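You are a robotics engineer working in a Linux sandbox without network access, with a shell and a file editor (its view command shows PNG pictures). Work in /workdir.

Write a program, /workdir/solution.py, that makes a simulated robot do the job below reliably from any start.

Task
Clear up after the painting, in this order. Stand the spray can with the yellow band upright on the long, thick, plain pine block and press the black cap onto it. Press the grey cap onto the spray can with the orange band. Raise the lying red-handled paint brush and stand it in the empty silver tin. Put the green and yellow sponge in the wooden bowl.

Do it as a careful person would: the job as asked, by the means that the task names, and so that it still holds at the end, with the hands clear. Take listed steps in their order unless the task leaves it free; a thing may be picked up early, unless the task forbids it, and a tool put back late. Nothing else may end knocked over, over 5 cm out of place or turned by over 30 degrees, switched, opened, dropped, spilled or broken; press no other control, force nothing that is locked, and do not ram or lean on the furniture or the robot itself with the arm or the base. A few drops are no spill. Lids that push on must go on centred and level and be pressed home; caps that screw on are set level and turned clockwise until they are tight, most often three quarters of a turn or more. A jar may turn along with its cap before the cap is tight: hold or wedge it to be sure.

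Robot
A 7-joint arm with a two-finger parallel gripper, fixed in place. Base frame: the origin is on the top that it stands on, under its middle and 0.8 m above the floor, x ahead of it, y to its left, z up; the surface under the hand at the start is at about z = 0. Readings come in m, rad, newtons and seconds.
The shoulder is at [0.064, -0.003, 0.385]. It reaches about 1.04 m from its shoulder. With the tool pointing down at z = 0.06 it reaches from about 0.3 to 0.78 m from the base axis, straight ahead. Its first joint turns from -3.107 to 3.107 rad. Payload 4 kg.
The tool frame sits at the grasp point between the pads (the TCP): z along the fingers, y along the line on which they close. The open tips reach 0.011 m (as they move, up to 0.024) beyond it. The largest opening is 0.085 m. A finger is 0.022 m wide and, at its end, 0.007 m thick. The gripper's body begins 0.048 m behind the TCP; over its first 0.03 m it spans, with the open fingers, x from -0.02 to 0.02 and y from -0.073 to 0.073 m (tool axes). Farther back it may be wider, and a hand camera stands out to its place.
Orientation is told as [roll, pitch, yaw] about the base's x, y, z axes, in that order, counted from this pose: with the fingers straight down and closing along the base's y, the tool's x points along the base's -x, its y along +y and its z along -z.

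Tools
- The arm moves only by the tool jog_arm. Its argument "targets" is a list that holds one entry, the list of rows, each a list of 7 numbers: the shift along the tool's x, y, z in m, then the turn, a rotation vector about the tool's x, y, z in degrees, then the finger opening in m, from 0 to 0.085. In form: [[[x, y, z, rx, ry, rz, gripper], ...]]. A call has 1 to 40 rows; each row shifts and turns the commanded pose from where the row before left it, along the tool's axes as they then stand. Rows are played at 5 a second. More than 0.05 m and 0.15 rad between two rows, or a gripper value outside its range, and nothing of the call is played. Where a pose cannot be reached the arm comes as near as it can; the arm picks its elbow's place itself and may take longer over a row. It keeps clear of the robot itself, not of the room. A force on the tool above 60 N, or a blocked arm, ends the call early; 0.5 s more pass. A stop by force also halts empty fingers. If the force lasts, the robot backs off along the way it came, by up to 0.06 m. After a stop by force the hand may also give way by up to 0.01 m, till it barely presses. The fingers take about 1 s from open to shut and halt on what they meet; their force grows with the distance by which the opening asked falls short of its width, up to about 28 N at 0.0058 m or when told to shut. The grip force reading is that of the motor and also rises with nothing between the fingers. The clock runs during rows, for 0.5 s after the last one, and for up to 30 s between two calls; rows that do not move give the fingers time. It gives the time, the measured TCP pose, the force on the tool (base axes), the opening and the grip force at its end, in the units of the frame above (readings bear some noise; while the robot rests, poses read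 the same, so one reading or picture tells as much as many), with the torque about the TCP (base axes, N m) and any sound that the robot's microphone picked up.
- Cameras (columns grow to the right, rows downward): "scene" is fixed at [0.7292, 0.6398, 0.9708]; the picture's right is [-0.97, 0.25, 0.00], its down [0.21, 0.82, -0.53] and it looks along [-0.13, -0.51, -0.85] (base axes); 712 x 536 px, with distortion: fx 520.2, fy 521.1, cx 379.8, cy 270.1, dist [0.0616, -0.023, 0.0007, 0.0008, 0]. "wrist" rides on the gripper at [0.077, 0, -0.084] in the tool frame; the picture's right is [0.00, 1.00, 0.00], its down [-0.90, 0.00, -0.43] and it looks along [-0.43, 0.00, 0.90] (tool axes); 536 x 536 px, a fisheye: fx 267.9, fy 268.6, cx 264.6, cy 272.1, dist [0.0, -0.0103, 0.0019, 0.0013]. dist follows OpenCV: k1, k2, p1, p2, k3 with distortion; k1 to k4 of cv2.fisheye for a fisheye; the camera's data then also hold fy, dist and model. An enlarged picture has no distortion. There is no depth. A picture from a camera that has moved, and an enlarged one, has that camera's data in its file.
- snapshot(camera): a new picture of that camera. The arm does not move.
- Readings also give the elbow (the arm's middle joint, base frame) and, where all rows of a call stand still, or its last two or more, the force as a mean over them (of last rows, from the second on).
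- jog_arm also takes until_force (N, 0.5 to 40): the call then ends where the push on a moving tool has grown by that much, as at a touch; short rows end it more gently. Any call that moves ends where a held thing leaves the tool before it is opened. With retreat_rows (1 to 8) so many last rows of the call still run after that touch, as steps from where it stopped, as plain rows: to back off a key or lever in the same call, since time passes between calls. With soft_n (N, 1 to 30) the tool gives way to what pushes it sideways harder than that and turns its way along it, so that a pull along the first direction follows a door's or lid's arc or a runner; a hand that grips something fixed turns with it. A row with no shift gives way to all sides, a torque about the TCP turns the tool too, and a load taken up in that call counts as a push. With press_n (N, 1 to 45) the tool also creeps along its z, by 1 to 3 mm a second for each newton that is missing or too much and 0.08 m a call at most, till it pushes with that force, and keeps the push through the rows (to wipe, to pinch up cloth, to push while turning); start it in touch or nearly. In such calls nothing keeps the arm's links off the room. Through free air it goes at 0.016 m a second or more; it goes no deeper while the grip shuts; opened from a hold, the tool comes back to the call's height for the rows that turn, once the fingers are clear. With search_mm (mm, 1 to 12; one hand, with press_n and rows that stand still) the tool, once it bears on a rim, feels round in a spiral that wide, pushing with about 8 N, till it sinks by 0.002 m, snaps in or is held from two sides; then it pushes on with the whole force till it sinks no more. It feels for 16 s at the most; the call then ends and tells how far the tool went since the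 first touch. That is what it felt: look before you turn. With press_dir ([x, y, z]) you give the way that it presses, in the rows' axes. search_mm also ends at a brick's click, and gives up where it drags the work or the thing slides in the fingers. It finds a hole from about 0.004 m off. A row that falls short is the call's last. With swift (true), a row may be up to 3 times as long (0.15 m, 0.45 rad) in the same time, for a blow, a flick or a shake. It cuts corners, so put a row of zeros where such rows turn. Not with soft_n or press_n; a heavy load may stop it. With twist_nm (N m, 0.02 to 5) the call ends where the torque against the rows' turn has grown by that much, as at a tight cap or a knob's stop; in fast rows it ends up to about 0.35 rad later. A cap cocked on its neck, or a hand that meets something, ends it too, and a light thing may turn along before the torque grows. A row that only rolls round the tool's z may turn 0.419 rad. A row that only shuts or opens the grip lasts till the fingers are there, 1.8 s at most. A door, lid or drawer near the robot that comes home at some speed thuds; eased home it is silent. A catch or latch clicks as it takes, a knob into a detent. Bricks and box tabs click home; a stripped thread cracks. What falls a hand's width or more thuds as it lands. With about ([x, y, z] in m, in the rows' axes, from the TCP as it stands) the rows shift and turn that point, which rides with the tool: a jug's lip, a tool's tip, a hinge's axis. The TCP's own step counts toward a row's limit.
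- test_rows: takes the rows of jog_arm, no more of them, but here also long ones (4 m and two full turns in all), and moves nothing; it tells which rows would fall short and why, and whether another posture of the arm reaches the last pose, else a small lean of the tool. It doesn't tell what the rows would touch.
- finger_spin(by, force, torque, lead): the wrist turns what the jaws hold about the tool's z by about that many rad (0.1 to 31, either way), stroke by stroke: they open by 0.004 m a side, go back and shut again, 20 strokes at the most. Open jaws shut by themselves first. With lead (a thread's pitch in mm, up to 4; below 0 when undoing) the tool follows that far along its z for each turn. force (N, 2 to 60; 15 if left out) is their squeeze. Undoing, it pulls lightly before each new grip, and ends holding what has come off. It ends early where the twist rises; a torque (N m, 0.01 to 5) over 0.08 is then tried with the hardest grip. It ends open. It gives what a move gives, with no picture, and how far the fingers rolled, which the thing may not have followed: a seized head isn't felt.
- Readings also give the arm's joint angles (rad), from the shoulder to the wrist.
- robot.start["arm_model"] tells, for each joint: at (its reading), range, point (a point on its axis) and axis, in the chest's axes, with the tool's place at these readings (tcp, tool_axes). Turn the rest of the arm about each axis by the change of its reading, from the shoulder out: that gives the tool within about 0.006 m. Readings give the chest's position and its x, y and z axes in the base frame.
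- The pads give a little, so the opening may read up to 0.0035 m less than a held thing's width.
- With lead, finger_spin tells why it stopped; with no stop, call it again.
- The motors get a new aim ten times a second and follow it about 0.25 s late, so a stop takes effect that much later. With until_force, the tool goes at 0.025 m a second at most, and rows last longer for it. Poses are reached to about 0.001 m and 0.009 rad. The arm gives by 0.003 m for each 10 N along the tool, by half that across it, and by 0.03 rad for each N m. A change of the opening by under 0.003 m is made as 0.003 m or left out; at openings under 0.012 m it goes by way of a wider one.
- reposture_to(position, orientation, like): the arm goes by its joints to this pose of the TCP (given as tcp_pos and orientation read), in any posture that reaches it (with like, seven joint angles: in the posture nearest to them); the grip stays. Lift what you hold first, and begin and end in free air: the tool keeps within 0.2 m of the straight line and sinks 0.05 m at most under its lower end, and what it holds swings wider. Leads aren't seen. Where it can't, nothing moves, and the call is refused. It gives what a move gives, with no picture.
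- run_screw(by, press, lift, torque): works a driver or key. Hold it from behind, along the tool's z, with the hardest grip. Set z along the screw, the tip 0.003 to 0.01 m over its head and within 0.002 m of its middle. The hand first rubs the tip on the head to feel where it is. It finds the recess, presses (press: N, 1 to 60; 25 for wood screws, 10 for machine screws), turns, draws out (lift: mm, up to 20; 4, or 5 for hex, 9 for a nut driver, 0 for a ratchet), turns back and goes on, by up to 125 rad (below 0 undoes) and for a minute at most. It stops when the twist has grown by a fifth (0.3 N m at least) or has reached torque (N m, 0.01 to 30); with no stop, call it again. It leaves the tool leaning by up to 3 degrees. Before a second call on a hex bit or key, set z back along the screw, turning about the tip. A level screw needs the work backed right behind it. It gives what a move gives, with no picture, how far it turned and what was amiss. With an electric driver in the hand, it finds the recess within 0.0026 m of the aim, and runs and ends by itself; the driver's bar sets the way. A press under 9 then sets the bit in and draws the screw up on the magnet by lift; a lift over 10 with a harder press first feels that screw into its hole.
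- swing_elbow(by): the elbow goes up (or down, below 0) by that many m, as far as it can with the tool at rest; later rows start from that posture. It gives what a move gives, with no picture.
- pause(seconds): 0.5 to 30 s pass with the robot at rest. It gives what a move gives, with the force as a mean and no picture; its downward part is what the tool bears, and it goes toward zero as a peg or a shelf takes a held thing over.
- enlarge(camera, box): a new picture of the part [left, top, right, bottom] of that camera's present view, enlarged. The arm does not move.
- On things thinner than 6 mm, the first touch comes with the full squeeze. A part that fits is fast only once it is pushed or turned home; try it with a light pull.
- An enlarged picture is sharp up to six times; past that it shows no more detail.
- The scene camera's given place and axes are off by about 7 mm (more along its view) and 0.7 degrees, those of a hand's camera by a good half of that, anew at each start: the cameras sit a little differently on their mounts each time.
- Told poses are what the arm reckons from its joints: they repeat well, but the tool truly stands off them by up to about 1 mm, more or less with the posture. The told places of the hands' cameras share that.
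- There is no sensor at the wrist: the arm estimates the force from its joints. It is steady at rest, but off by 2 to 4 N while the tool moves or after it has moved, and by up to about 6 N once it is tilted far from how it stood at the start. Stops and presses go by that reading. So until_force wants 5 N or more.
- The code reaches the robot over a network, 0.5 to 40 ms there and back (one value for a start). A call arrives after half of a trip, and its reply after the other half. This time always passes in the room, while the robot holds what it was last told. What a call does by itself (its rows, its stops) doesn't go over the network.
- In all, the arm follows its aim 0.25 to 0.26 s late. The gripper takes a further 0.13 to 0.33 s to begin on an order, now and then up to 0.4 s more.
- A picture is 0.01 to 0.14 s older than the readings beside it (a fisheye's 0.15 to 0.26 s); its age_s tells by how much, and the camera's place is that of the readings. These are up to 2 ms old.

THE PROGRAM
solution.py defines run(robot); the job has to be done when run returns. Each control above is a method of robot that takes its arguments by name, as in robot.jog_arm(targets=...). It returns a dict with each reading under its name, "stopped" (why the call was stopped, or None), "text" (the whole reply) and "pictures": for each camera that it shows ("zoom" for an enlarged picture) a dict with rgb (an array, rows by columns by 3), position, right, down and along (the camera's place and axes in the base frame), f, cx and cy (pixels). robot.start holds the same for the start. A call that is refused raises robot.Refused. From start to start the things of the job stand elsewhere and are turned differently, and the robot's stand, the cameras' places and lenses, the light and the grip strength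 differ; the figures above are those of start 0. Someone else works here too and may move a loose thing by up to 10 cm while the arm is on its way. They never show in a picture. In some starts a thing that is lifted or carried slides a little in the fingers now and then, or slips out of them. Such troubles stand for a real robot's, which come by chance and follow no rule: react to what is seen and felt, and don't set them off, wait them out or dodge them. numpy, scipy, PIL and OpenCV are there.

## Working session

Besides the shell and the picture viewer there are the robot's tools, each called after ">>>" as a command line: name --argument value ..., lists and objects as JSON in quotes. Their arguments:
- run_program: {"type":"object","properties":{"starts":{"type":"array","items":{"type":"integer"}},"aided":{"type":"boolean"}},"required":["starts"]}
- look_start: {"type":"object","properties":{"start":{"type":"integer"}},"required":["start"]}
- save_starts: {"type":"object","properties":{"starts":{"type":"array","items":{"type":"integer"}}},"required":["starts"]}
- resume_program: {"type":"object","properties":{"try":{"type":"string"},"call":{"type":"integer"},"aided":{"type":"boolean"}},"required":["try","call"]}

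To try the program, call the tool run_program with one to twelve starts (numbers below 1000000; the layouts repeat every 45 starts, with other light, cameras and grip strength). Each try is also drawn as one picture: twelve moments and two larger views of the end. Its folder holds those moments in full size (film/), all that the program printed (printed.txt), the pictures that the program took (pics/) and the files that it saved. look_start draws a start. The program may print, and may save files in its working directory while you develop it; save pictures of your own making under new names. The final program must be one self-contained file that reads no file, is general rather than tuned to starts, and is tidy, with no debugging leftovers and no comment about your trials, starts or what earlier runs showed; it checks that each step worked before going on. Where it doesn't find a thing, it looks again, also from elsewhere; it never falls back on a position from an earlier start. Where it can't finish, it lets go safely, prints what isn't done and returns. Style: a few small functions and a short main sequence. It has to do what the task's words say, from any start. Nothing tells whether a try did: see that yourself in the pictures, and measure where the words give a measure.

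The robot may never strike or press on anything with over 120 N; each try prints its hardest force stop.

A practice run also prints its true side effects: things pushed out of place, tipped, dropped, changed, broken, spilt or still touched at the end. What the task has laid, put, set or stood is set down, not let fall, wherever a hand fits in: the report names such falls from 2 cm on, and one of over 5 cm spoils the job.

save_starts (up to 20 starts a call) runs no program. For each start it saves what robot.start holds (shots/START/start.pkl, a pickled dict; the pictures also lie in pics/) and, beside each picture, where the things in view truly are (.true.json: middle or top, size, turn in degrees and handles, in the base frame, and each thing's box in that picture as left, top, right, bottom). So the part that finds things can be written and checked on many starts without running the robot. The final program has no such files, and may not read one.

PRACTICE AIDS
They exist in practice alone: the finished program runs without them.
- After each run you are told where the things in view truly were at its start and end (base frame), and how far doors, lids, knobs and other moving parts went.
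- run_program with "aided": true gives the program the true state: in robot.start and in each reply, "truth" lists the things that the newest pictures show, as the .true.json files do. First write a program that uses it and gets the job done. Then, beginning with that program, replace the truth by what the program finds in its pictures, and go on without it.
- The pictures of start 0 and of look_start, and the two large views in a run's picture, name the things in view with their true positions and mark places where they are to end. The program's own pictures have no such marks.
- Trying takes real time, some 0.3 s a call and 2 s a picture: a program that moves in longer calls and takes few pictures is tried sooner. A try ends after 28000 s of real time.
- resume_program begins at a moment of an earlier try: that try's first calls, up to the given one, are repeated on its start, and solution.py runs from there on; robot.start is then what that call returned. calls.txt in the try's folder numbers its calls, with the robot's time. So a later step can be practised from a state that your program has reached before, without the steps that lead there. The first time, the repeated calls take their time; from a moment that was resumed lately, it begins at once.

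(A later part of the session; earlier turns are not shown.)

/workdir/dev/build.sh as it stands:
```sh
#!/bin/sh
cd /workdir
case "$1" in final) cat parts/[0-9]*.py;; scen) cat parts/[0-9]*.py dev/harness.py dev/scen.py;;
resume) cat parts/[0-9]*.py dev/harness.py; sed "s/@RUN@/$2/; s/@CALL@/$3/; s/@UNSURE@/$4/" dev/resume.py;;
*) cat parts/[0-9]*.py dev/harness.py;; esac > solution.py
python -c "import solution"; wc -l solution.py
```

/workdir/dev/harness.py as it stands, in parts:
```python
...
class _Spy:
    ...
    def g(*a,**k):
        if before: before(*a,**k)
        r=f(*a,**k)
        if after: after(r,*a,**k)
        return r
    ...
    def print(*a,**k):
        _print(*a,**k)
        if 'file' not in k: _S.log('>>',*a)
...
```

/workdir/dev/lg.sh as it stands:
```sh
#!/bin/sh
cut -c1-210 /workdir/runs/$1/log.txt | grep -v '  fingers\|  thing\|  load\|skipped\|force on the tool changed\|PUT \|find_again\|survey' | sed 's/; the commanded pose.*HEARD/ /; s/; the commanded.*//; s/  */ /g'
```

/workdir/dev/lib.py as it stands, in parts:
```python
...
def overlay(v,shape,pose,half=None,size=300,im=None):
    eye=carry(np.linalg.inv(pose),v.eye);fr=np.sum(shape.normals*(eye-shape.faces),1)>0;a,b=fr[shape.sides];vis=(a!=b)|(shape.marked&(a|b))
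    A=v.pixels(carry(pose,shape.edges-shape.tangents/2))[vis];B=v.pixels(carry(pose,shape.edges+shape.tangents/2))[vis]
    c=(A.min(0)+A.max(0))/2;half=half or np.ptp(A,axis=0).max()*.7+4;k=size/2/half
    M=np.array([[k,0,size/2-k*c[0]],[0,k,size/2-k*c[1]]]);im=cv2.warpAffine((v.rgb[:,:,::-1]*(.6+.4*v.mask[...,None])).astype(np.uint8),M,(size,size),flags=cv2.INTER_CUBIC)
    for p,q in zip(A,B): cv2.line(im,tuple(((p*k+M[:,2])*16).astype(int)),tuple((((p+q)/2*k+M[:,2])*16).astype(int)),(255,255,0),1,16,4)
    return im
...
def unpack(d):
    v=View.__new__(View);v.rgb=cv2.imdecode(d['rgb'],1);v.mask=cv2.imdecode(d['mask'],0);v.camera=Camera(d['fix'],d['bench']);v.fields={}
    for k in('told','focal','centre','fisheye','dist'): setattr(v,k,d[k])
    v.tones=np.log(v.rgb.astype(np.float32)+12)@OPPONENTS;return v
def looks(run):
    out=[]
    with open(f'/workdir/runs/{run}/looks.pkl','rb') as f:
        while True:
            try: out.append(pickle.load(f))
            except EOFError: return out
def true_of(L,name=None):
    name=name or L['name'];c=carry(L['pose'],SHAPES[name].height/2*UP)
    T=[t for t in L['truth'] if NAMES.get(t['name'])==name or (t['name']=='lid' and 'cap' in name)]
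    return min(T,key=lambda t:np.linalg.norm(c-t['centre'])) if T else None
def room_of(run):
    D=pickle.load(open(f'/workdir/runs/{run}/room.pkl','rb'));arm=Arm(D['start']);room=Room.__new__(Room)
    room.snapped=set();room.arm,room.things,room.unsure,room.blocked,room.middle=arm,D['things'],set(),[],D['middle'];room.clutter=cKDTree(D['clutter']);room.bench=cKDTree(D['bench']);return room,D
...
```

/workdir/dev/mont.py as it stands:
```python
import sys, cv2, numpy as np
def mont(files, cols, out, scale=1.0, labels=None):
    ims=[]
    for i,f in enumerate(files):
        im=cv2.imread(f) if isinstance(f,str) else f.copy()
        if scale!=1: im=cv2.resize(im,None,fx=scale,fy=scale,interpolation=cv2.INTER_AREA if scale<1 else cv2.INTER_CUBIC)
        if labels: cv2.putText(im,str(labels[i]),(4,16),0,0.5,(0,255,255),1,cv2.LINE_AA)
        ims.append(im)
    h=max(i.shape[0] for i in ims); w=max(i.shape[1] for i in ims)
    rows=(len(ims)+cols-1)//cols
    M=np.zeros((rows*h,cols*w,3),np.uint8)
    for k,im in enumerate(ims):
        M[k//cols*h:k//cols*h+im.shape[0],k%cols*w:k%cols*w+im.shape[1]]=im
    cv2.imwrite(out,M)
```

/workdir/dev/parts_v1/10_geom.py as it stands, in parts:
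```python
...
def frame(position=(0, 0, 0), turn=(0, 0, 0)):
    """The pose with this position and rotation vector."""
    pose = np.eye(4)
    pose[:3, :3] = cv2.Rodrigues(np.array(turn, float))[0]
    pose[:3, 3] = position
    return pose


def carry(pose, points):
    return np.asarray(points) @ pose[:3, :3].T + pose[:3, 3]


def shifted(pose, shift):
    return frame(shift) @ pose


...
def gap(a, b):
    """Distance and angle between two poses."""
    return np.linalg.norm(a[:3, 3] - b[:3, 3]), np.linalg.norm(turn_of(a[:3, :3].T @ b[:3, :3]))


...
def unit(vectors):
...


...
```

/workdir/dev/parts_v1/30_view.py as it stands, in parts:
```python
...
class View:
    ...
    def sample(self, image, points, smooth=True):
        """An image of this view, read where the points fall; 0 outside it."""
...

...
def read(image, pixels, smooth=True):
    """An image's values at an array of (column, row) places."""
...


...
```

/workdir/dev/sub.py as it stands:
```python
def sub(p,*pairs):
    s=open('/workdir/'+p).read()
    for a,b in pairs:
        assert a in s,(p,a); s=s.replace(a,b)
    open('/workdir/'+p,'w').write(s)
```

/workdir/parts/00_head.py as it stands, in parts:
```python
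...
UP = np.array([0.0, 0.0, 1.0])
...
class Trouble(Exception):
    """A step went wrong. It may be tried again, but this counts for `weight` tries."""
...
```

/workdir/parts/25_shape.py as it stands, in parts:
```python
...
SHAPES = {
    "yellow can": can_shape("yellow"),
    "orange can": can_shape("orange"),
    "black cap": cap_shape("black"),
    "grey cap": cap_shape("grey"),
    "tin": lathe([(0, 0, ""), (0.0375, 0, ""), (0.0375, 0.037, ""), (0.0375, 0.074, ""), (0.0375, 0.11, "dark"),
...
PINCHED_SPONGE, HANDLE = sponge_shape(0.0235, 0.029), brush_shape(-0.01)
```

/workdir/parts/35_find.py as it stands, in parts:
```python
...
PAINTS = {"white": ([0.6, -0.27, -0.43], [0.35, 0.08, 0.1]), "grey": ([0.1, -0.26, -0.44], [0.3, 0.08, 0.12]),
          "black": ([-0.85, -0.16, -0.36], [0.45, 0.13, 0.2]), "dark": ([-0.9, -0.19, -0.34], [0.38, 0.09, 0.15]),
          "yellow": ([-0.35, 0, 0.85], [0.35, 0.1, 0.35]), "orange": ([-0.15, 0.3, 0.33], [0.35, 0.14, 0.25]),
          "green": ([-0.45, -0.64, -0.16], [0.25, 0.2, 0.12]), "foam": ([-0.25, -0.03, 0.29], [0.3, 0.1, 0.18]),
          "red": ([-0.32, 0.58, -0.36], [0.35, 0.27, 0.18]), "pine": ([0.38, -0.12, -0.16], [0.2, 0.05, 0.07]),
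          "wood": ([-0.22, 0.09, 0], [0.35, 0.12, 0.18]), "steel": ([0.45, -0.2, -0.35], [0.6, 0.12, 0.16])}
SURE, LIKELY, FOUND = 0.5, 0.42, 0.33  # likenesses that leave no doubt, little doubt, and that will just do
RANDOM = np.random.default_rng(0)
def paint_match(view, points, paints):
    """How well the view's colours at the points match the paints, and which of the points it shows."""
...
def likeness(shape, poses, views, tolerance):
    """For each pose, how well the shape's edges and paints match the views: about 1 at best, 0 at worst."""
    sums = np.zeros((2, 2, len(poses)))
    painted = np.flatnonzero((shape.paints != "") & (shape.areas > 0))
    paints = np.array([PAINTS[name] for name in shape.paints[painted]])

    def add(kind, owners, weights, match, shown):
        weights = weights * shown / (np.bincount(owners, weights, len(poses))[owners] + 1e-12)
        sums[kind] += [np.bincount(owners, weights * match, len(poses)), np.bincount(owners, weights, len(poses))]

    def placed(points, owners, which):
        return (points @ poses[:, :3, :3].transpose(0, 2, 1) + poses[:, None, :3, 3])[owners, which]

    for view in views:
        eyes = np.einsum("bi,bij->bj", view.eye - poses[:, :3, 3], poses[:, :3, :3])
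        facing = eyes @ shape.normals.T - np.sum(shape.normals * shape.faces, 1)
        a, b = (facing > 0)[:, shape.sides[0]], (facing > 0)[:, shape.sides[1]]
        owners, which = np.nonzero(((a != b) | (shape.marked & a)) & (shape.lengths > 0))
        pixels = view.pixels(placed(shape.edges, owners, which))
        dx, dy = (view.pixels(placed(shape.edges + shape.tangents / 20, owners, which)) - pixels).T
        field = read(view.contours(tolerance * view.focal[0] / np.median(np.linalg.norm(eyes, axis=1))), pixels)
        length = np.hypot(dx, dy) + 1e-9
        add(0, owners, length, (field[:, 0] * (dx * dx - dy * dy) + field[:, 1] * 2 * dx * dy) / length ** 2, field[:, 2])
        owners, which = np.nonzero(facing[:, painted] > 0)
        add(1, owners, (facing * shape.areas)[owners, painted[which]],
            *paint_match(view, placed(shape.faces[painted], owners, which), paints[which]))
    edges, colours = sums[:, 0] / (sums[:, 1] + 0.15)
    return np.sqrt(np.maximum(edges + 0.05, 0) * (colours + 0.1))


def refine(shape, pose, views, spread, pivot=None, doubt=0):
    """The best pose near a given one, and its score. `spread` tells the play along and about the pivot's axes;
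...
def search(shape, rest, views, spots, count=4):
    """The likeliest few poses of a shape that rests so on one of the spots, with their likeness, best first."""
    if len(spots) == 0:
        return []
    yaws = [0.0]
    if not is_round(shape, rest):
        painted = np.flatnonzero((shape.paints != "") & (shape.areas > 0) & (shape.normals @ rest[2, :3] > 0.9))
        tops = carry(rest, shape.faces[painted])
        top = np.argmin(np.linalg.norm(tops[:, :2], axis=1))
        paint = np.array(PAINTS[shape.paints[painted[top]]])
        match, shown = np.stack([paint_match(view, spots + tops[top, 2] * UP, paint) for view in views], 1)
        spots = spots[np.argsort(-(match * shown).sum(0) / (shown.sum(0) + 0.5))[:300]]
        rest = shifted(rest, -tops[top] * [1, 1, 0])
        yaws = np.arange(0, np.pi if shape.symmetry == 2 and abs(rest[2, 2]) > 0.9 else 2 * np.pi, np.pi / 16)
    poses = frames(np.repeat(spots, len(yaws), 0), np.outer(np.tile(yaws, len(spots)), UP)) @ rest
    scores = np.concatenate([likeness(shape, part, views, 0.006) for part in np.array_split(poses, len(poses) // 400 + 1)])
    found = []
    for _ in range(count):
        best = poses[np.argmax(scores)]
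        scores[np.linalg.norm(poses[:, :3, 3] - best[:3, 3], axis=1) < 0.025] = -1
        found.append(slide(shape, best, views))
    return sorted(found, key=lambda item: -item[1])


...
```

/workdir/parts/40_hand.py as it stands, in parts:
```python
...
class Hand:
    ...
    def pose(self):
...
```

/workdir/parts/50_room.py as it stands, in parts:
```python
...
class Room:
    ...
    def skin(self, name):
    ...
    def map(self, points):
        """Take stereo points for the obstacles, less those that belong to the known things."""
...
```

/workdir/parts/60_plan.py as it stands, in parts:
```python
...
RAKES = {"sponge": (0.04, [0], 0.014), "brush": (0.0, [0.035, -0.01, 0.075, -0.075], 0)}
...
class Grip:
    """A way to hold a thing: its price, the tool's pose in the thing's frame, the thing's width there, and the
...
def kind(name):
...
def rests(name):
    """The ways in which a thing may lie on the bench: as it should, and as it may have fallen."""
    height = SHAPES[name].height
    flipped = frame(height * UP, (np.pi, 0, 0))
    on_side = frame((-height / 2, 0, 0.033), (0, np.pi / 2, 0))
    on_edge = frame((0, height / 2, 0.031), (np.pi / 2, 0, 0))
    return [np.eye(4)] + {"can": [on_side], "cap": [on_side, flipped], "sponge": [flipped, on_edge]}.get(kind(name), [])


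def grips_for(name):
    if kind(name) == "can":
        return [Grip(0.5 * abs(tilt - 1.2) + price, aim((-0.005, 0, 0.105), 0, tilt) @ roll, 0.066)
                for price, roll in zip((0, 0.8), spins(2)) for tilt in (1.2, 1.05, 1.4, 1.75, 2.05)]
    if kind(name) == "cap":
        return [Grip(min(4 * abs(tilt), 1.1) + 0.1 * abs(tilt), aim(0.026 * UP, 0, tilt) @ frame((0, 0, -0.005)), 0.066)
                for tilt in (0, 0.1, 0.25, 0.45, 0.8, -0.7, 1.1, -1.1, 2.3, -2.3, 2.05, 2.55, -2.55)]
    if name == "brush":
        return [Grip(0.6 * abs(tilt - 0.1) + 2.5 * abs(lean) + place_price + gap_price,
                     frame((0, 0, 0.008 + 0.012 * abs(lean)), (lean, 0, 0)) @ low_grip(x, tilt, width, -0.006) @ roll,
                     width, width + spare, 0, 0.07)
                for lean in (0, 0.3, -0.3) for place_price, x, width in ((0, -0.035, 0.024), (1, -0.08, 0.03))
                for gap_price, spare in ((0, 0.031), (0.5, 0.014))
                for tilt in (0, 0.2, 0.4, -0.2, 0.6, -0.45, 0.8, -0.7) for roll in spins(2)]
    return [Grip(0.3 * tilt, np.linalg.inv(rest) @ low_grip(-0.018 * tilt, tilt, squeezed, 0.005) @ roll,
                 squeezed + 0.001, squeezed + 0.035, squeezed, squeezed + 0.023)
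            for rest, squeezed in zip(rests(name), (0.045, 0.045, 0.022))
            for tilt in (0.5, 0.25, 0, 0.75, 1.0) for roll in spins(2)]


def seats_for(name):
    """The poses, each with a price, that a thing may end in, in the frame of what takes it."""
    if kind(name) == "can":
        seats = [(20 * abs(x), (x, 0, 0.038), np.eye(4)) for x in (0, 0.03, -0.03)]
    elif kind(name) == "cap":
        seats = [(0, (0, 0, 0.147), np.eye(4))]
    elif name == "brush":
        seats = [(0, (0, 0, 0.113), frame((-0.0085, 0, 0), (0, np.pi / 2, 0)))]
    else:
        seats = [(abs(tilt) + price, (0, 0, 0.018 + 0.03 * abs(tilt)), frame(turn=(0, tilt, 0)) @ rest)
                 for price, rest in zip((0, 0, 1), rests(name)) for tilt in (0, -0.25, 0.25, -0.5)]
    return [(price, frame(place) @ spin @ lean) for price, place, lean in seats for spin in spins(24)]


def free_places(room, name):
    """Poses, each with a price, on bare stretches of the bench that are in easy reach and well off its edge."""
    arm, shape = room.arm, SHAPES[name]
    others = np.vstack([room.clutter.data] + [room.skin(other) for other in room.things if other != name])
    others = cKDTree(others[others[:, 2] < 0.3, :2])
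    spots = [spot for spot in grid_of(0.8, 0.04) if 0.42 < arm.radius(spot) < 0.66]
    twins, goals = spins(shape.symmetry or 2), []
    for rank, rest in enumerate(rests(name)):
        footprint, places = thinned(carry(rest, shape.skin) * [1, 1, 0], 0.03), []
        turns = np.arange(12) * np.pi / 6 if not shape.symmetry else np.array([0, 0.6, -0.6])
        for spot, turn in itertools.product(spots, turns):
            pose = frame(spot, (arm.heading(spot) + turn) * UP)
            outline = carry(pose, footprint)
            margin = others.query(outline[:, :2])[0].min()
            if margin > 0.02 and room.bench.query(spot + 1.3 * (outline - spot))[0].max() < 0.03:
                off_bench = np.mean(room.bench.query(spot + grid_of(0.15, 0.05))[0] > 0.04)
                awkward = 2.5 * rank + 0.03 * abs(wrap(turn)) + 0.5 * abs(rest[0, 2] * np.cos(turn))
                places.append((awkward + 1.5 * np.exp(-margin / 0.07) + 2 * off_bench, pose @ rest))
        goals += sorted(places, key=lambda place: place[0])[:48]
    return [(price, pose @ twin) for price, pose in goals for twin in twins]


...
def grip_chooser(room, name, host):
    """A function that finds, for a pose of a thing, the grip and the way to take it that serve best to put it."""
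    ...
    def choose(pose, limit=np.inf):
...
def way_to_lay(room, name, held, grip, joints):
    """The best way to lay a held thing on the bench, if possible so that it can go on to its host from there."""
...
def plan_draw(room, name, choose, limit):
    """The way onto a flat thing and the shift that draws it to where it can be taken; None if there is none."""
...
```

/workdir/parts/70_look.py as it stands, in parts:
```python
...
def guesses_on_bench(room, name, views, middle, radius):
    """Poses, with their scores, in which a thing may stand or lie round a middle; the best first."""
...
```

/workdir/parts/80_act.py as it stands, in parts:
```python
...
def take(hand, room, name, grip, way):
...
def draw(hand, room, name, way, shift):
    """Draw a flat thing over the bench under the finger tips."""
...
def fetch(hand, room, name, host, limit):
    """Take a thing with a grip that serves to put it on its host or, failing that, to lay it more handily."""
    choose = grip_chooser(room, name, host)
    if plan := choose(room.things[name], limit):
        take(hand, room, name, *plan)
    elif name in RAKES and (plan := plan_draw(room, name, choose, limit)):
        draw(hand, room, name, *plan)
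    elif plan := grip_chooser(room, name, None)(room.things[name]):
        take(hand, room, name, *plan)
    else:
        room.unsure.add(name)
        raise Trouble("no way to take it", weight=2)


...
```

>>> resume_program --try "028_start115" --call 388 --aided true

```text
start 115: the program ran to its end; ended at 1194 s after 308 calls; force stops 0; side effects: sponge tipped; picture: runs/029_start115/film.png
truly, at the start (base frame, m): black spray paint can middle [0.601, 0.717, 0.089], turned -74.0 degrees; pine offcut middle [0.244, 0.279, 0.019], turned -58.0 degrees; gray primer spray can middle [0.492, 0.081, 0.089], turned 26.0 degrees; paint brush middle [0.689, 0.294, 0.008], turned -37.0 degrees; brush tin middle [0.977, 0.067, 0.055], turned -144.0 degrees; sponge middle [0.75, 0.444, 0.016]; wooden candy bowl middle [0.53, -0.064, 0.031], turned -135.0 degrees; lid middle [0.332, 0.092, 0.026], turned -135.0 degrees; lid middle [0.403, 0.007, 0.026], turned -135.0 degrees
truly, at the end (base frame, m): black spray paint can middle [0.245, 0.28, 0.127], turned -14.0 degrees; pine offcut middle [0.244, 0.279, 0.019], turned -58.0 degrees; gray primer spray can middle [0.492, 0.081, 0.089], turned 25.0 degrees; paint brush middle [0.954, 0.066, 0.106], turned 3.0 degrees; brush tin middle [0.977, 0.067, 0.055], turned -144.0 degrees; sponge middle [0.64, 0.372, 0.016]; wooden candy bowl middle [0.53, -0.064, 0.031], turned -135.0 degrees; sanding block middle [0.827, 0.545, 0.015], turned -125.0 degrees; wooden ghost middle [0.923, 0.873, 0.019], turned -135.0 degrees; marking drawer middle [0.804, 0.665, -0.142], slid to 0.0 (shut 0.0, open 0.36); felt polishing block middle [0.919, 0.467, 0.014], turned -120.0 degrees; glued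 pine slat middle [1.011, 0.573, 0.01], turned -135.0 degrees; lollipop middle [1.032, 0.434, 0.008], turned -135.0 degrees; lollipop middle [1.0, 0.402, 0.008], turned -135.0 degrees; lollipop middle [1.064, 0.466, 0.008], turned -135.0 degrees; wax tin lid middle [0.94, 0.347, 0.025], turned -135.0 degrees
truly, parts that move: paint cupboard door turns from 0 (shut) to 110 (open) degrees: 0 at the start, 0 to 0 on the way, 0 at the end; front clamp handle turns from -288 (shut) to 3600 (open) degrees: -0 at the start, -0 to -0 on the way, -0 at the end; handscrew jaw slides from -4 (shut) to 50 (open) mm: -0 at the start, -0 to -0 on the way, -0 at the end; rear clamp handle turns from -288 (shut) to 3600 (open) degrees: -0 at the start, -0 to -0 on the way, -0 at the end; marking drawer slides from 0 (shut) to 360 (open) mm: 0 at the start, 0 to 0 on the way, 0 at the end; sanding drawer slides from 0 (shut) to 360 (open) mm: 0 at the start, 0 to 0 on the way, 0 at the end; shop light switch turns from -25 (shut) to 25 (open) degrees: 25 at the start, 25 to 25 on the way, 25 at the end; chuck sleeve turns from 0 (shut) to 120 (open) degrees: 0 at the start, 0 to 0 on the way, 0 at the end
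sponge: the sponge is nowhere to be seen
sponge: no way to take it
sponge: the sponge is nowhere to be seen
sponge: no way to take it
not done: sponge to bowl
```

```bash
cd /workdir; dev/lg.sh 029_start115 | head -40; cat dev/v2.py
```

```text
[3 521s p2] near sponge 0.33 err [243.5 34.9 -17. ] [ 0. 0. -1.]
[7 529s p4] near sponge 0.29 err [229.3 9.4 -17. ] [ 0. 0. -1.]
[13 546s p6] near sponge 0.29 err [228.4 9.5 -17. ] [ 0. 0. -1.]
[20 570s p8] near sponge 0.32 err [242.8 35.5 -17. ] [ 0. 0. -1.]
[69 657s p22] near sponge 0.32 err [218.1 450.4 -17. ] [ 0. 0. -1.]
[72 664s p24] near sponge 0.32 err [249.9 46.8 -17. ] [ 0. 0. -1.]
[76 672s p26] near sponge 0.3 err [246.4 39.8 -17. ] [ 0. 0. -1.]
[82 690s p28] near sponge 0.32 err [293.4 119.3 -17. ] [ 0. 0. -1.]
[90 719s p30] near sponge 0.3 err [312.3 136.3 -17. ] [ 0. 0. -1.]
[96 745s p32] near sponge 0.31 err [214.9 453.6 -17. ] [ 0. 0. -1.]
[96 745s p32] >> sponge: the sponge is nowhere to be seen
[96 745s p32] RECOVER [0.742 0.664 0.153]
[100 752s p34] near sponge 0.37 err [230.4 13.1 -17. ] [ 0. 0. -1.]
[105 763s p36] near sponge 0.31 err [279.2 96.6 0. ] [ 0. 0. -1.]
[111 782s p38] near sponge 0.31 err [285.2 107.3 0. ] [ 0. 0. -1.]
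[116 804s p40] near sponge 0.29 err [270.6 82.8 0. ] [ 0. 0. -1.]
[165 896s p54] near sponge 0.32 err [249. 528.7 0. ] [ 0. 0. -1.]
[168 903s p56] near sponge 0.33 err [265.2 526.5 15. ] [0. 1. 0.]
[168 903s p56] found sponge 0.30/0.32/0.25 shown 1.0/1.0 err [265.2 526.5 15. ] [0. 1. 0.]
[168 903s p56] >> sponge: no way to take it
[168 903s p56] RECOVER [0.762 0.687 0.138]
[172 912s p58] near sponge 0.33 err [263.3 525.9 15. ] [0. 1. 0.]
[222 993s p72] near sponge 0.33 err [248.5 528.6 0. ] [ 0. 0. -1.]
[225 1000s p74] near sponge 0.32 err [208.1 172.7 15. ] [0. 1. 0.]
[229 1009s p76] near sponge 0.3 err [355.7 206. 0. ] [ 0. 0. -1.]
[235 1029s p78] near sponge 0.3 err [351.2 201.8 0. ] [ 0. 0. -1.]
[243 1060s p80] near sponge 0.3 err [353.9 205.2 0. ] [ 0. 0. -1.]
[249 1090s p82] near sponge 0.33 err [249.4 528.8 0. ] [ 0. 0. -1.]
[249 1090s p82] >> sponge: the sponge is nowhere to be seen
[249 1090s p82] RECOVER [0.742 0.663 0.153]
[299 1172s p96] near sponge 0.34 err [249.5 528.6 0. ] [ 0. 0. -1.]
[302 1179s p98] near sponge 0.33 err [249.2 528.7 0. ] [ 0. 0. -1.]
[305 1186s p100] near sponge 0.32 err [249.2 528.7 0. ] [ 0. 0. -1.]
[305 1186s p100] found sponge 0.32/0.33/0.29 shown 1.0/1.0 err [249.5 528.6 0. ] [ 0. 0. -1.]
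[305 1186s p100] >> sponge: no way to take it
[305 1186s p100] RECOVER [0.75 0.701 0.14 ]
[306 1194s p100] >> not done: sponge to bowl
[306 1194s p100] end cpu 296
exec(open('/workdir/dev/lib.py').read())
ims=[]
for run,what,name,ns in eval(sys.argv[1]):
    for L in looks(run):
        if L['what']==what and L['name']==name and L['n'] in ns:
            t=true_of(L);print(L['n'],t and {k:v for k,v in t.items() if k in('centre','yaw','tilt','foot_top_z')})
            p=L['result'][0] if 'result' in L else L['pose']
            for v in L['views']:
                v=unpack(v);ims.append(overlay(v,SHAPES[name],p,size=300,half=200 if v.fisheye else 110))
mont(ims,4,'view/a.png')
```

```bash
cd /workdir; cat > dev/se1.py <<'E'
exec(open('/workdir/dev/lib.py').read())
ims=[];sh=SHAPES['sponge'];Ls=[L for L in looks('028_start115') if L['what']=='near' and L['name']=='sponge'][:4]
V=[unpack(v) for L in Ls for v in L['views']]
t=true_of(Ls[0]);print(t)
c=np.array(t['centre'])*[1,1,0]
P=np.array([frame(c,y*UP)@rests('sponge')[2] for y in np.arange(0,6.28,.1)])
s=likeness(sh,P,V,0.003);p=P[np.argmax(s)];print(s.max())
p,s=refine(sh,p,V,[.004,.004,.003,.05,.05,.1]);print(p,s)
for v in V:
    print(likeness(sh,p[None],[v],0.0015));ims.append(overlay(v,sh,p,size=300))
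mont(ims,4,'view/a.png')
for v in V:
    eye=carry(np.linalg.inv(p),v.eye);fr=np.sum(sh.normals*(eye-sh.faces),1)>0
    for nm,sel in (('top',(sh.normals@p[2,:3]>.9)),('green',sh.normals[:,2]>.9),('back',sh.normals[:,2]<-.9)):
        for paint in ('green','foam'):
            k=fr&sel&(sh.paints==paint)&(sh.areas>0)
            if k.any(): print(nm,paint,np.median(v.sample(v.tones,carry(p,sh.faces[k]))-v.camera.bench,axis=0),end=' | ')
    print()
E
python dev/se1.py
```

```text
{'name': 'sponge', 'centre': [0.682, 0.441, 0.033], 'corners': [[0.707, 0.399, 0.014], [0.687, 0.489, 0.013], [0.657, 0.483, 0.052], [0.677, 0.392, 0.051]], 'top_z': 0.065}
0.36171266077846354
[[ 0.203 -0.008 -0.979  0.698]
 [-0.979  0.009 -0.204  0.444]
 [ 0.01   1.    -0.006  0.034]
 [ 0.     0.     0.     1.   ]] 0.38133416899447503
[0.404]
[0.324]
[0.37]
[0.329]
[0.348]
[0.33]
[0.343]
[0.337]
top green [-0.512 -0.819 -0.142] | top foam [ 0.387 -0.184  0.093] | 
top green [-0.555 -0.55  -0.149] | top foam [ 0.33  -0.194  0.065] | green green [-1.134 -0.36   0.013] | 
top green [-0.518 -0.736 -0.118] | top foam [ 0.428 -0.181  0.093] | green green [-0.827 -0.249 -0.045] | 
top green [-0.515 -0.538 -0.133] | top foam [ 0.354 -0.192  0.077] | green green [-1.091 -0.361 -0.007] | 
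top green [-0.436 -0.662 -0.174] | top foam [ 0.411 -0.181  0.081] | green green [-1.014 -0.342  0.035] | 
top green [-0.495 -0.532 -0.122] | top foam [ 0.353 -0.19   0.076] | green green [-1.066 -0.359  0.014] | 
top green [-0.658 -0.582 -0.116] | top foam [ 0.285 -0.178  0.105] | green green [-1.189 -0.395  0.088] | 
top green [-0.481 -0.529 -0.112] | top foam [ 0.384 -0.185  0.073] | green green [-0.995 -0.371  0.004] | 
```

View /workdir/view/a.png

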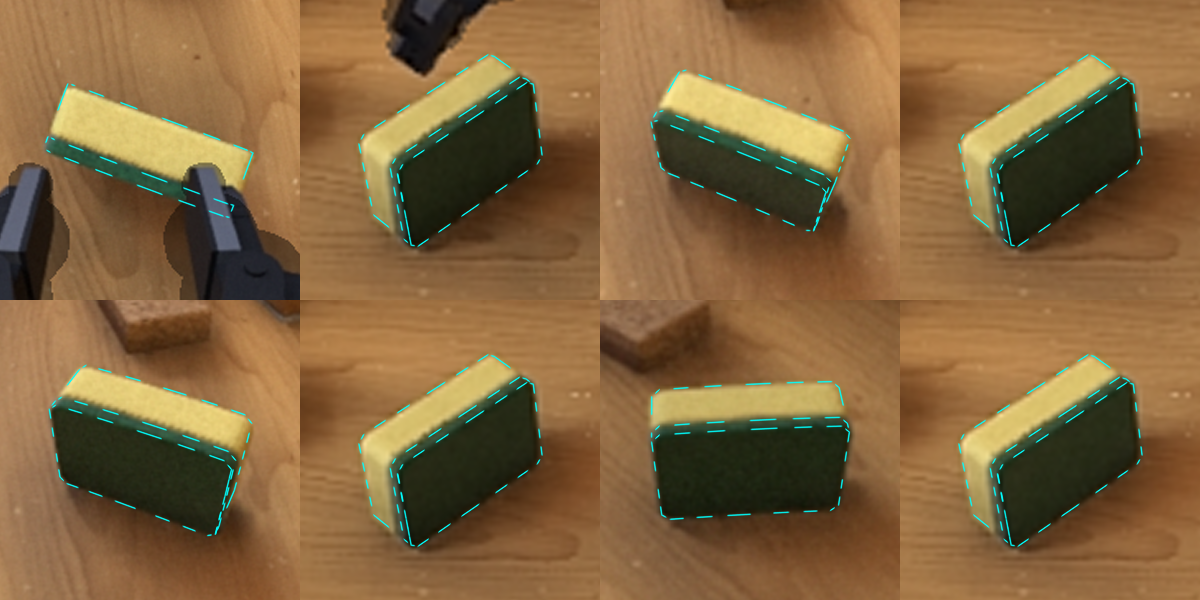

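```bash
cd /workdir/dev; python - <<'E'
from sub import sub
sub('parts/35_find.py',
("""          "green": ([-0.45, -0.64, -0.16], [0.25, 0.2, 0.12]), "foam": ([-0.25, -0.03, 0.29], [0.3, 0.1, 0.18]),
""","""          "green": ([-0.95, -0.4, -0.02], [0.35, 0.16, 0.15]), "foam": ([-0.25, -0.03, 0.29], [0.3, 0.1, 0.18]),
"""),
("""SURE, LIKELY""","""# The same for faces that are turned up to the light, where that changes a paint much.
LIT = {**PAINTS, "green": ([-0.45, -0.64, -0.16], [0.25, 0.2, 0.12]), "foam": ([0.35, -0.18, 0.12], [0.25, 0.08, 0.14])}
SURE, LIKELY"""),
("""    paints = np.array([PAINTS[name] for name in shape.paints[painted]])
""","""    shaded, lit = (np.array([paints[name] for name in shape.paints[painted]]) for paints in (PAINTS, LIT))
    upward = np.clip(poses[:, 2, :3] @ shape.normals[painted].T, 0, 1)[..., None, None]
"""),
("""        add(1, owners, (facing * shape.areas)[owners, painted[which]],
            *paint_match(view, placed(shape.faces[painted], owners, which), paints[which]))""",
"""        paints = shaded[which] + upward[owners, which] * (lit - shaded)[which]
        add(1, owners, (facing * shape.areas)[owners, painted[which]],
            *paint_match(view, placed(shape.faces[painted], owners, which), paints))"""),
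("paint = np.array(PAINTS[shape.paints[painted[top]]])","paint = np.array(LIT[shape.paints[painted[top]]])"))
E
cat > se2.py <<'E'
exec(open('/workdir/dev/lib.py').read())
# colours of the sponge's faces by their tilt, over all logged looks
rows={}
for f in sorted(glob.glob('/workdir/runs/02[458]*/looks.pkl')):
    run=f.split('/')[-2];k=0
    for L in looks(run):
        if L['name']!='sponge' or L['what'] not in('thing','load','again'): continue
        k+=1
        if k%3: continue
        sh=PINCHED_SPONGE if L['what']=='load' else SHAPES['sponge'];p=L['pose'];T=true_of(L)
        if not T or np.linalg.norm(carry(p,.016*UP)-T['centre'])>.004: continue
        for v in map(unpack,L['views']):
            eye=carry(np.linalg.inv(p),v.eye);fr=np.sum(sh.normals*unit(eye-sh.faces),1)>.3;up=sh.normals@p[2,:3];P=carry(p,sh.faces);ok=v.sample(v.mask,P,False)>0
            for paint in('green','foam'):
                for lo,hi in((-1,-.2),(-.2,.2),(.2,.5),(.5,.8),(.8,1.1)):
                    s=fr&ok&(sh.paints==paint)&(sh.areas>0)&(up>lo)&(up<=hi)
                    if s.sum()>2: rows.setdefault((paint,lo),[]).append(np.median(v.sample(v.tones,P[s])-v.camera.bench,axis=0))
for k in sorted(rows): A=np.array(rows[k]);print(k,len(A),np.median(A,0),A.std(0))
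E
cd ..; python dev/se1.py | head -16; python dev/se2.py
```

```text
{'name': 'sponge', 'centre': [0.682, 0.441, 0.033], 'corners': [[0.707, 0.399, 0.014], [0.687, 0.489, 0.013], [0.657, 0.483, 0.052], [0.677, 0.392, 0.051]], 'top_z': 0.065}
0.6848931203718225
[[ 0.197 -0.004 -0.98   0.698]
 [-0.98   0.011 -0.197  0.444]
 [ 0.012  1.    -0.002  0.034]
 [ 0.     0.     0.     1.   ]] 0.7112216235945158
[0.721]
[0.602]
[0.619]
[0.614]
[0.646]
[0.621]
[0.647]
[0.633]
top green [-0.516 -0.811 -0.141] | top foam [ 0.388 -0.185  0.097] | 
top green [-0.552 -0.547 -0.14 ] | top foam [ 0.331 -0.193  0.066] | green green [-1.132 -0.361  0.01 ] | 
('foam', -1) 29 [ 0.155 -0.168  0.043] [0.257 0.093 0.149]
('foam', -0.2) 116 [-0.134 -0.123  0.07 ] [0.32  0.098 0.164]
('foam', 0.2) 7 [-0.057 -0.178  0.104] [0.401 0.085 0.129]
('green', -1) 28 [-0.523 -0.582 -0.259] [0.271 0.194 0.1  ]
('green', -0.2) 118 [-0.643 -0.542 -0.13 ] [0.293 0.112 0.111]
('green', 0.2) 7 [-0.367 -0.615 -0.235] [0.202 0.11  0.063]
('green', 0.8) 178 [-0.533 -0.645 -0.23 ] [0.142 0.098 0.058]
```

```bash
cd /workdir/dev; python - <<'E'
from sub import sub
sub('parts/35_find.py',('"green": ([-0.95, -0.4, -0.02], [0.35, 0.16, 0.15])','"green": ([-0.85, -0.44, -0.05], [0.35, 0.16, 0.14])'))
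E
cat > se3.py <<'E'
exec(open('/workdir/dev/lib.py').read())
for f in sorted(glob.glob('/workdir/runs/02[58]*/looks.pkl')):
    run=f.split('/')[-2];room,D=room_of(run);L=looks(run)[0];V=[unpack(v) for v in L['views']];p=room.things['sponge'];room.unsure={'sponge'}
    G=guesses_on_bench(room,'sponge',V,room.middle,.75)
    print(run,[(round(s,2),int(gap(g,p)[0]*1e3),round(g[2,2])) for g,s in G[:4]],flush=True)
E
cd ..; time python dev/se3.py | sed 's/np.float64//g'; dev/build.sh resume 028_start115 388 "['sponge']"
```

```text
025_start103 [((0.69), 0, 1), ((0.52), 7, 1), ((0.29), 287, -1), ((0.22), 371, -1)]
025_start105 [((0.74), 0, 1), ((0.48), 21, 1), ((0.3), 245, -1), ((0.28), 372, -1)]
025_start108 [((0.74), 0, 1), ((0.46), 21, 1), ((0.28), 341, -1), ((0.26), 447, -1)]
025_start109 [((0.69), 0, 1), ((0.47), 19, 1), ((0.28), 257, -1), ((0.23), 361, -1)]
025_start110 [((0.74), 0, 1), ((0.53), 16, 1), ((0.31), 314, -1), ((0.29), 440, 0)]
025_start111 [((0.71), 0, 1), ((0.48), 21, 1), ((0.3), 384, -1), ((0.24), 191, -1)]
025_start112 [((0.66), 0, 1), ((0.58), 4, 1), ((0.33), 263, -1), ((0.3), 509, 0)]
025_start113 [((0.69), 0, 1), ((0.49), 13, 1), ((0.32), 258, -1), ((0.25), 461, 0)]
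028_start108 [((0.73), 0, 1), ((0.45), 21, 1), ((0.28), 341, -1), ((0.28), 448, -1)]
028_start109 [((0.7), 0, 1), ((0.48), 20, 1), ((0.29), 256, -1), ((0.27), 524, 0)]
028_start114 [((0.69), 0, 1), ((0.69), 0, 1), ((0.29), 484, 0), ((0.29), 231, -1)]
028_start115 [((0.7), 0, 1), ((0.41), 21, 1), ((0.29), 258, -1), ((0.28), 374, -1)]
028_start116 [((0.71), 0, 1), ((0.4), 21, 1), ((0.29), 277, -1), ((0.29), 485, 0)]
028_start117 [((0.75), 0, 1), ((0.53), 15, 1), ((0.32), 357, -1), ((0.28), 600, 0)]
028_start118 [((0.69), 0, 1), ((0.44), 20, 1), ((0.26), 383, -1), ((0.26), 377, -1)]
028_start119 [((0.69), 0, 1), ((0.69), 0, 1), ((0.31), 358, -1), ((0.25), 354, -1)]
1684 solution.py
real	1m53.135s
user	1m48.386s
sys	0m0.911s
```

>>> resume_program --try "028_start115" --call 388 --aided true

```text
start 115: the program ran to its end; ended at 646 s after 84 calls; force stops 0; side effects: sponge tipped; picture: runs/030_start115/film.png
truly, at the start (base frame, m): black spray paint can middle [0.601, 0.717, 0.089], turned -74.0 degrees; pine offcut middle [0.244, 0.279, 0.019], turned -58.0 degrees; gray primer spray can middle [0.492, 0.081, 0.089], turned 26.0 degrees; paint brush middle [0.689, 0.294, 0.008], turned -37.0 degrees; brush tin middle [0.977, 0.067, 0.055], turned -144.0 degrees; sponge middle [0.75, 0.444, 0.016]; wooden candy bowl middle [0.53, -0.064, 0.031], turned -135.0 degrees; lid middle [0.332, 0.092, 0.026], turned -135.0 degrees; lid middle [0.403, 0.007, 0.026], turned -135.0 degrees
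truly, at the end (base frame, m): black spray paint can middle [0.245, 0.28, 0.127], turned -14.0 degrees; pine offcut middle [0.244, 0.279, 0.019], turned -58.0 degrees; gray primer spray can middle [0.492, 0.081, 0.089], turned 25.0 degrees; paint brush middle [0.954, 0.066, 0.106], turned 3.0 degrees; brush tin middle [0.977, 0.067, 0.055], turned -144.0 degrees; sponge middle [0.532, -0.062, 0.038]; wooden candy bowl middle [0.533, -0.06, 0.031], turned -135.0 degrees; lid middle [0.492, 0.081, 0.173], turned -124.0 degrees; thin twist bit middle [0.693, -0.085, 0.058], turned -135.0 degrees; thick twist bit middle [0.721, -0.056, 0.058], turned -135.0 degrees; medium forstner bit middle [0.75, -0.028, 0.058], turned -135.0 degrees; bit stand middle [0.707, -0.071, 0.023], turned -135.0 degrees; marked pine slat middle [0.693, 0.085, 0.01], turned -135.0 degrees; large forstner bit middle [0.778, 0.0, 0.058], turned -135.0 degrees; rear clamp handle middle [0.493, -0.265, 0.24], turned to -0.0 degrees (shut -288.0, open 3600.0); wooden handscrew clamp middle [0.332, -0.284, 0.236], turned -135.0 degrees
truly, parts that move: marking drawer slides from 0 (shut) to 360 (open) mm: 0 at the start, 0 to 0 on the way, 0 at the end; sanding drawer slides from 0 (shut) to 360 (open) mm: 0 at the start, 0 to 0 on the way, 0 at the end; rear clamp handle turns from -288 (shut) to 3600 (open) degrees: -0 at the start, -0 to -0 on the way, -0 at the end
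```

```bash
cd /workdir; cut -c1-190 runs/030_start115/log.txt
```

```text
[0 0s p0] find_again sponge
[3 521s p2]   near sponge 0.64 err [-0.5  0.6 -2. ] [0. 1. 0.]
[7 526s p4]   near sponge 0.64 err [ 0.6  0.7 -2. ] [0. 1. 0.]
[7 526s p4] found sponge 0.60/0.59/0.54 shown 1.0/1.0 err [ 0.6  0.7 -2. ] [0. 1. 0.]
[7 526s p4] DRAW [-0.05 -0.05 -0.  ]
[10 545s p4]   fingers 0.04 0.04 0.0
[14 546s p6]   thing sponge 0.60/0.62/0.50 shown 0.9/1.0 err [ 0.4  0.8 -2. ]
[18 550s p8]   thing sponge 0.55/0.53/0.51 shown 0.8/1.0 err [ 0.7  0.6 -2. ]
[22 554s p10]   thing sponge 0.48/0.43/0.47 shown 0.6/1.0 err [ 0.4  0.5 -2. ]
[25 564s p10] find_again sponge
[28 566s p12]   near sponge 0.71 err [-0.   0.2  0. ] [ 0.  0. -1.]
[28 566s p12] found sponge 0.71/0.78/0.55 shown 1.0/1.0 err [-0.   0.2  0. ] [ 0.  0. -1.]
[28 566s p12] TAKE sponge grip [12] 0.35 [ 0.48  1.4   0.    0.59 -0.27  1.09  1.37] [0.   0.   0.13]
[35 587s p14]   thing sponge 0.73/0.79/0.57 shown 1.0/1.0 err [0.2 1.1 0. ]
[39 590s p16]   thing sponge 0.70/0.75/0.56 shown 1.0/1.0 err [-0.3  0.8  0. ]
[43 594s p18]   thing sponge 0.73/0.82/0.53 shown 1.0/0.9 err [-0.2  0.7  0. ]
[47 598s p20]   thing sponge 0.65/0.76/0.42 shown 1.0/0.7 err [0.5 0.7 0. ]
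[48 600s p20]   fingers 0.045 0.0467 7.0
[52 603s p22]   load sponge 0.56/0.67/0.36 shown 0.8/0.7 err [-0.8  2.8  4.1] slid [1. 3.] 0.03 0.0465 5.7
[52 603s p22] BRING sponge bowl 1.05 [ 0.53  -0.066  0.058]
[59 612s p24]   load sponge 0.57/0.67/0.37 shown 0.8/0.6 err [0.9 3.3 3.6] slid [1. 3.] 0.03 0.0465 5.4
[59 612s p24]   thing bowl 0.43/0.07/0.43 shown 0.0/0.6 err [ 0.2 -1.  -1. ]
[64 617s p26]   load sponge 0.52/0.62/0.33 shown 0.8/0.6 err [1.7 2.8 2.9] slid [1. 3.] 0.03 0.0465 5.3
[64 617s p26]   thing bowl 0.42/0.09/0.42 shown 0.1/0.6 err [ 0.2 -1.  -1. ]
[66 620s p26] PUT sponge bowl 1.05 [-0.12  0.9   0.    1.75  0.05  0.5   1.13] [0.03 0.06 0.12]
[70 622s p28]   load sponge 0.48/0.68/0.19 shown 0.8/0.7 err [2.2 2.5 3.1] slid [1. 3.] 0.03 0.0465 5.4
[70 622s p28]   thing bowl 0.42/0.18/0.40 shown 0.1/0.6 err [ 0.2 -1.  -1. ]
[74 627s p30]   load sponge 0.52/0.69/0.24 shown 0.8/0.7 err [1.8 2.9 3.4] slid [1. 3.] 0.03 0.0465 5.9
[74 627s p30]   thing bowl 0.47/0.46/0.33 shown 0.4/0.5 err [-0.1 -0.5 -1. ]
[75 637s p30] let go [ 0.5317 -0.0635  0.05  ] [ 0.8 -1.1  0.4] 0.0465 [ 0.5359 -0.0562  0.0492]
[79 645s p30] find_again sponge
[82 646s p32]   near sponge 0.56 err [-0.4 -1.2 -0.6] [-0.16  0.03 -0.99]
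[82 646s p32] found sponge 0.58/0.72/0.37 shown 1.0/1.0 err [-0.4 -1.2 -0.6] [-0.16  0.03 -0.99]
[82 646s p32] end cpu 38
```

View /workdir/runs/030_start115/film.png

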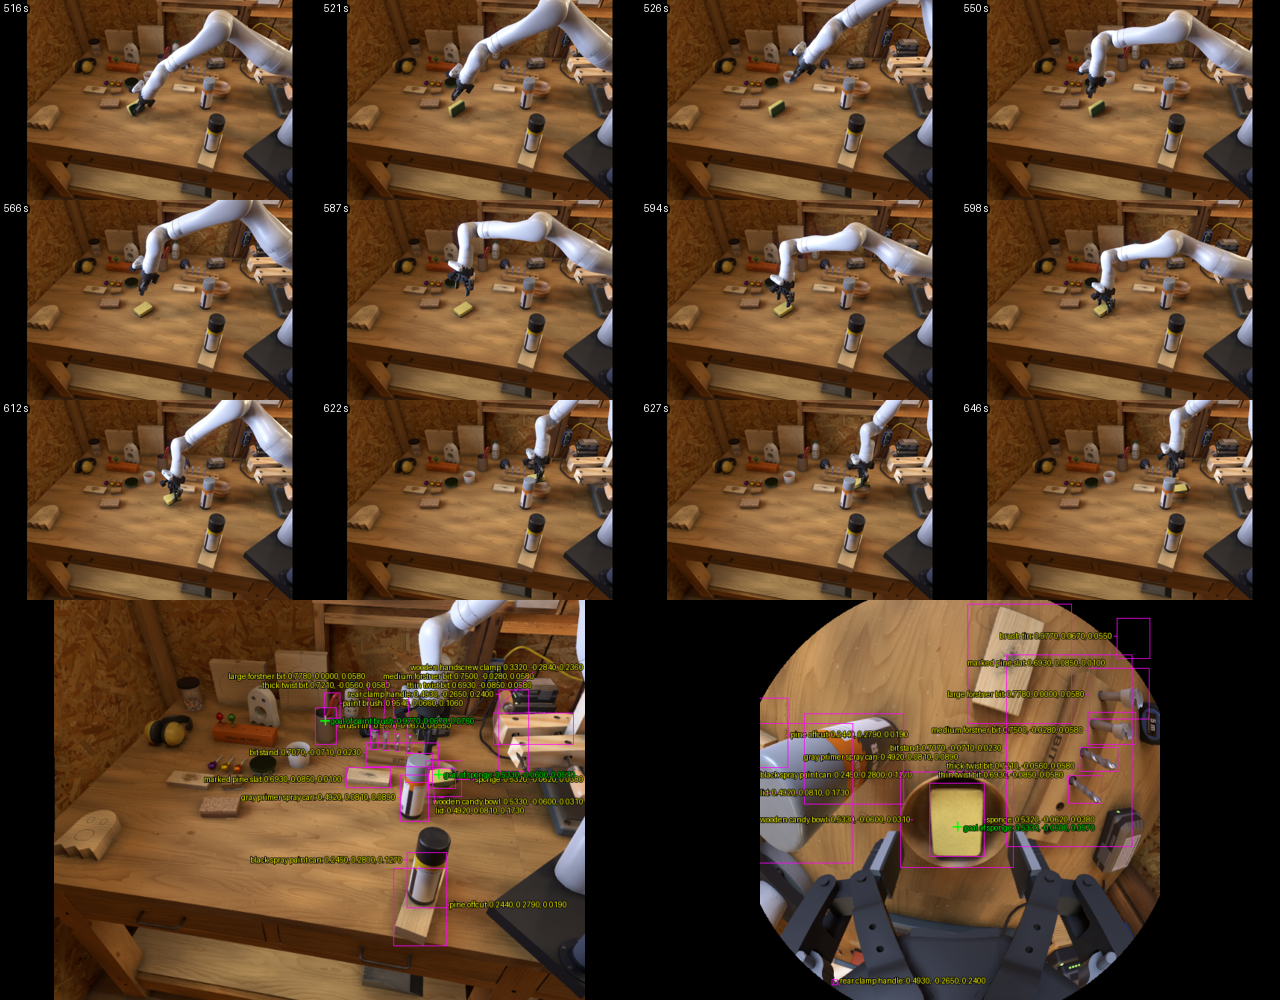

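```bash
cd /workdir/dev; python - <<'E'
from sub import sub
sub('parts/60_plan.py',
("""    \"\"\"The ways in which a thing may lie on the bench: as it should, and as it may have fallen.\"\"\"
    height = SHAPES[name].height
    flipped = frame(height * UP, (np.pi, 0, 0))
    on_side = frame((-height / 2, 0, 0.033), (0, np.pi / 2, 0))
    on_edge = frame((0, height / 2, 0.031), (np.pi / 2, 0, 0))
    return [np.eye(4)] + {"can": [on_side], "cap": [on_side, flipped], "sponge": [flipped, on_edge]}.get(kind(name), [])
""","""    \"\"\"The ways in which a thing may lie on the bench: as it should, half turned over, upside down, and on edge.\"\"\"
    height, (length, width, _) = SHAPES[name].height, SHAPES[name].skin.max(0)
    ways = [np.eye(4), frame((-height / 2, 0, length), (0, np.pi / 2, 0)), frame(height * UP, (np.pi, 0, 0)),
            frame((0, height / 2, width), (np.pi / 2, 0, 0))]
    return ways[:{"can": 2, "cap": 3, "sponge": 4}.get(kind(name), 1)]
"""),
("""    return [Grip(0.3 * tilt, np.linalg.inv(rest) @""","""    flat, _, flipped, on_edge = rests(name)
    return [Grip(0.3 * tilt, np.linalg.inv(rest) @"""),
("for rest, squeezed in zip(rests(name), (0.045, 0.045, 0.022))","for rest, squeezed in ((flat, 0.045), (flipped, 0.045), (on_edge, 0.022))"),
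("""                 for price, rest in zip((0, 0, 1), rests(name)) for tilt in (0, -0.25, 0.25, -0.5)]""",
 """                 for price, rest in zip((0, np.inf, 3.5, 4.5), rests(name)) if price < np.inf
                 for tilt in (0, -0.25, 0.25, -0.5)]"""),
("turns = np.arange(12) * np.pi / 6 if not shape.symmetry else np.array([0, 0.6, -0.6])",
 "turns = (0, 0.6, -0.6) if shape.symmetry and abs(rest[2, 2]) > 0.9 else np.arange(12) * np.pi / 6"))
E
python - <<'E'
exec(open('/workdir/dev/lib.py').read())
for n in SHAPES: print(n,SHAPES[n].skin.max(0),len(rests(n)))
room,D=room_of('028_start115')
for L in looks('028_start115'):
    if L['what'] in('again','thing') and L['n']<=388: room.things[L['name']]=L['pose']
for pos,rank,yaw in (((.682,.441,0),3,-1.37),((.64,.39,0),2,-1.37),((.55,.3,0),2,0.3),((.55,.3,0),3,0.3),((.55,.3,0),3,2.3)):
    name='sponge';room.things[name]=frame(pos,yaw*UP)@rests(name)[rank]
    print('---',pos,rank,yaw)
    for step in range(4):
        t=time.time();choose=grip_chooser(room,name,'bowl');plan=choose(room.things[name],4+.2*step)
        if plan: print('direct',plan[1].cost,plan[1].end,round(time.time()-t));break
        t1=time.time()-t;d=plan_draw(room,name,choose,4+.2*step);t2=time.time()-t
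        if d: print('draw',d[1],round(t2));room.things[name]=shifted(room.things[name],d[1]);continue
        plan=grip_chooser(room,name,None)(room.things[name])
        if not plan: print('no plan');break
        g,w=plan;held=np.linalg.inv(g.pose);way=way_to_lay(room,name,held,g,w.end)
        room.things[name]=way.pose@held;print('lay',w.cost,w.end,way.end,room.things[name][:3,3],room.things[name][2,:3],round(t1),round(t2),round(time.time()-t))
E
```

```text
yellow can [0.033 0.032 0.177] 2
orange can [0.033 0.032 0.177] 2
black cap [0.033 0.033 0.052] 3
grey cap [0.033 0.033 0.052] 3
tin [0.037 0.037 0.106] 1
bowl [0.069 0.069 0.06 ] 1
block [0.1   0.035 0.038] 1
sponge [0.046 0.031 0.032] 4
brush [0.109 0.026 0.015] 1
--- (0.682, 0.441, 0) 3 -1.37
no plan
--- (0.64, 0.39, 0) 2 -1.37
lay 0.35458635068622646 [ 0.477  1.303  0.     0.831 -0.295  0.959 -1.682] [ 1.222  1.634  0.     0.753  1.021  1.717 -2.495] [0.47  0.372 0.046] [-1.  0.  0.] 12 54 71
direct 0.47433582716476846 [ 0.301  1.252  0.     1.188 -0.793  1.231 -0.68 ] 13
--- (0.55, 0.3, 0) 2 0.3
lay 0.2394580732472076 [ 0.518  1.263  0.     0.934 -0.058  1.189 -0.19 ] [ 1.222  1.634  0.     0.753  1.021  1.717 -2.495] [0.47  0.372 0.046] [-1.  0.  0.] 11 37 54
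direct 0.47433582716476846 [ 0.301  1.252  0.     1.188 -0.793  1.231 -0.68 ] 13
--- (0.55, 0.3, 0) 3 0.3
lay 0.5307932804841358 [0.591 1.001 0.    1.681 0.316 0.231 2.551] [ 0.588  1.447  0.     1.912 -0.    -1.539  0.   ] [0.609 0.347 0.046] [-1. -0.  0.] 13 40 59
direct 0.542546958434885 [ 0.94   1.459  0.     0.629  0.764  1.453 -2.177] 15
--- (0.55, 0.3, 0) 3 2.3
lay 0.346066218446573 [ 0.41   1.138  0.     1.258 -0.318  0.851 -1.028] [ 0.588  1.447  0.     1.912 -0.    -1.539  0.   ] [0.609 0.347 0.046] [-1. -0.  0.] 13 41 61
direct 0.542546958434885 [ 0.94   1.459  0.     0.629  0.764  1.453 -2.177] 15
```

```bash
cd /workdir/dev; python - <<'E'
from sub import sub
sub('parts/60_plan.py',
("""        seats = [(abs(tilt) + price, (0, 0, 0.018 + 0.03 * abs(tilt)), frame(turn=(0, tilt, 0)) @ rest)
                 for price, rest in zip((0, np.inf, 3.5, 4.5), rests(name)) if price < np.inf
                 for tilt in (0, -0.25, 0.25, -0.5)]""",
"""        flat, _, flipped, on_edge = rests(name)
        seats = [(abs(tilt) + price, (0, 0, 0.018 + 0.03 * abs(tilt)), frame(turn=(0, tilt, 0)) @ rest)
                 for price, rest in ((0, flat), (5, flipped), (6, on_edge)) for tilt in (0, -0.25, 0.25, -0.5)]"""))
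sub('parts/80_act.py',
("""    choose = grip_chooser(room, name, host)
    if plan := choose(room.things[name], limit):
        take(hand, room, name, *plan)
    elif name in RAKES and (plan := plan_draw(room, name, choose, limit)):
        draw(hand, room, name, *plan)
    elif plan := grip_chooser(room, name, None)(room.things[name]):
        take(hand, room, name, *plan)
    else:
        room.unsure.add(name)
        raise Trouble("no way to take it", weight=2)
""","""    for goal, most in ((host, limit), (None, np.inf)):
        choose = grip_chooser(room, name, goal)
        if plan := choose(room.things[name], most):
            return take(hand, room, name, *plan)
        if name in RAKES and (plan := plan_draw(room, name, choose, most)):
            return draw(hand, room, name, *plan)
    room.unsure.add(name)
    raise Trouble("no way to take it", weight=2)
"""))
E
./build.sh resume 028_start115 388 "['sponge']"
```

```text
1683 solution.py
```

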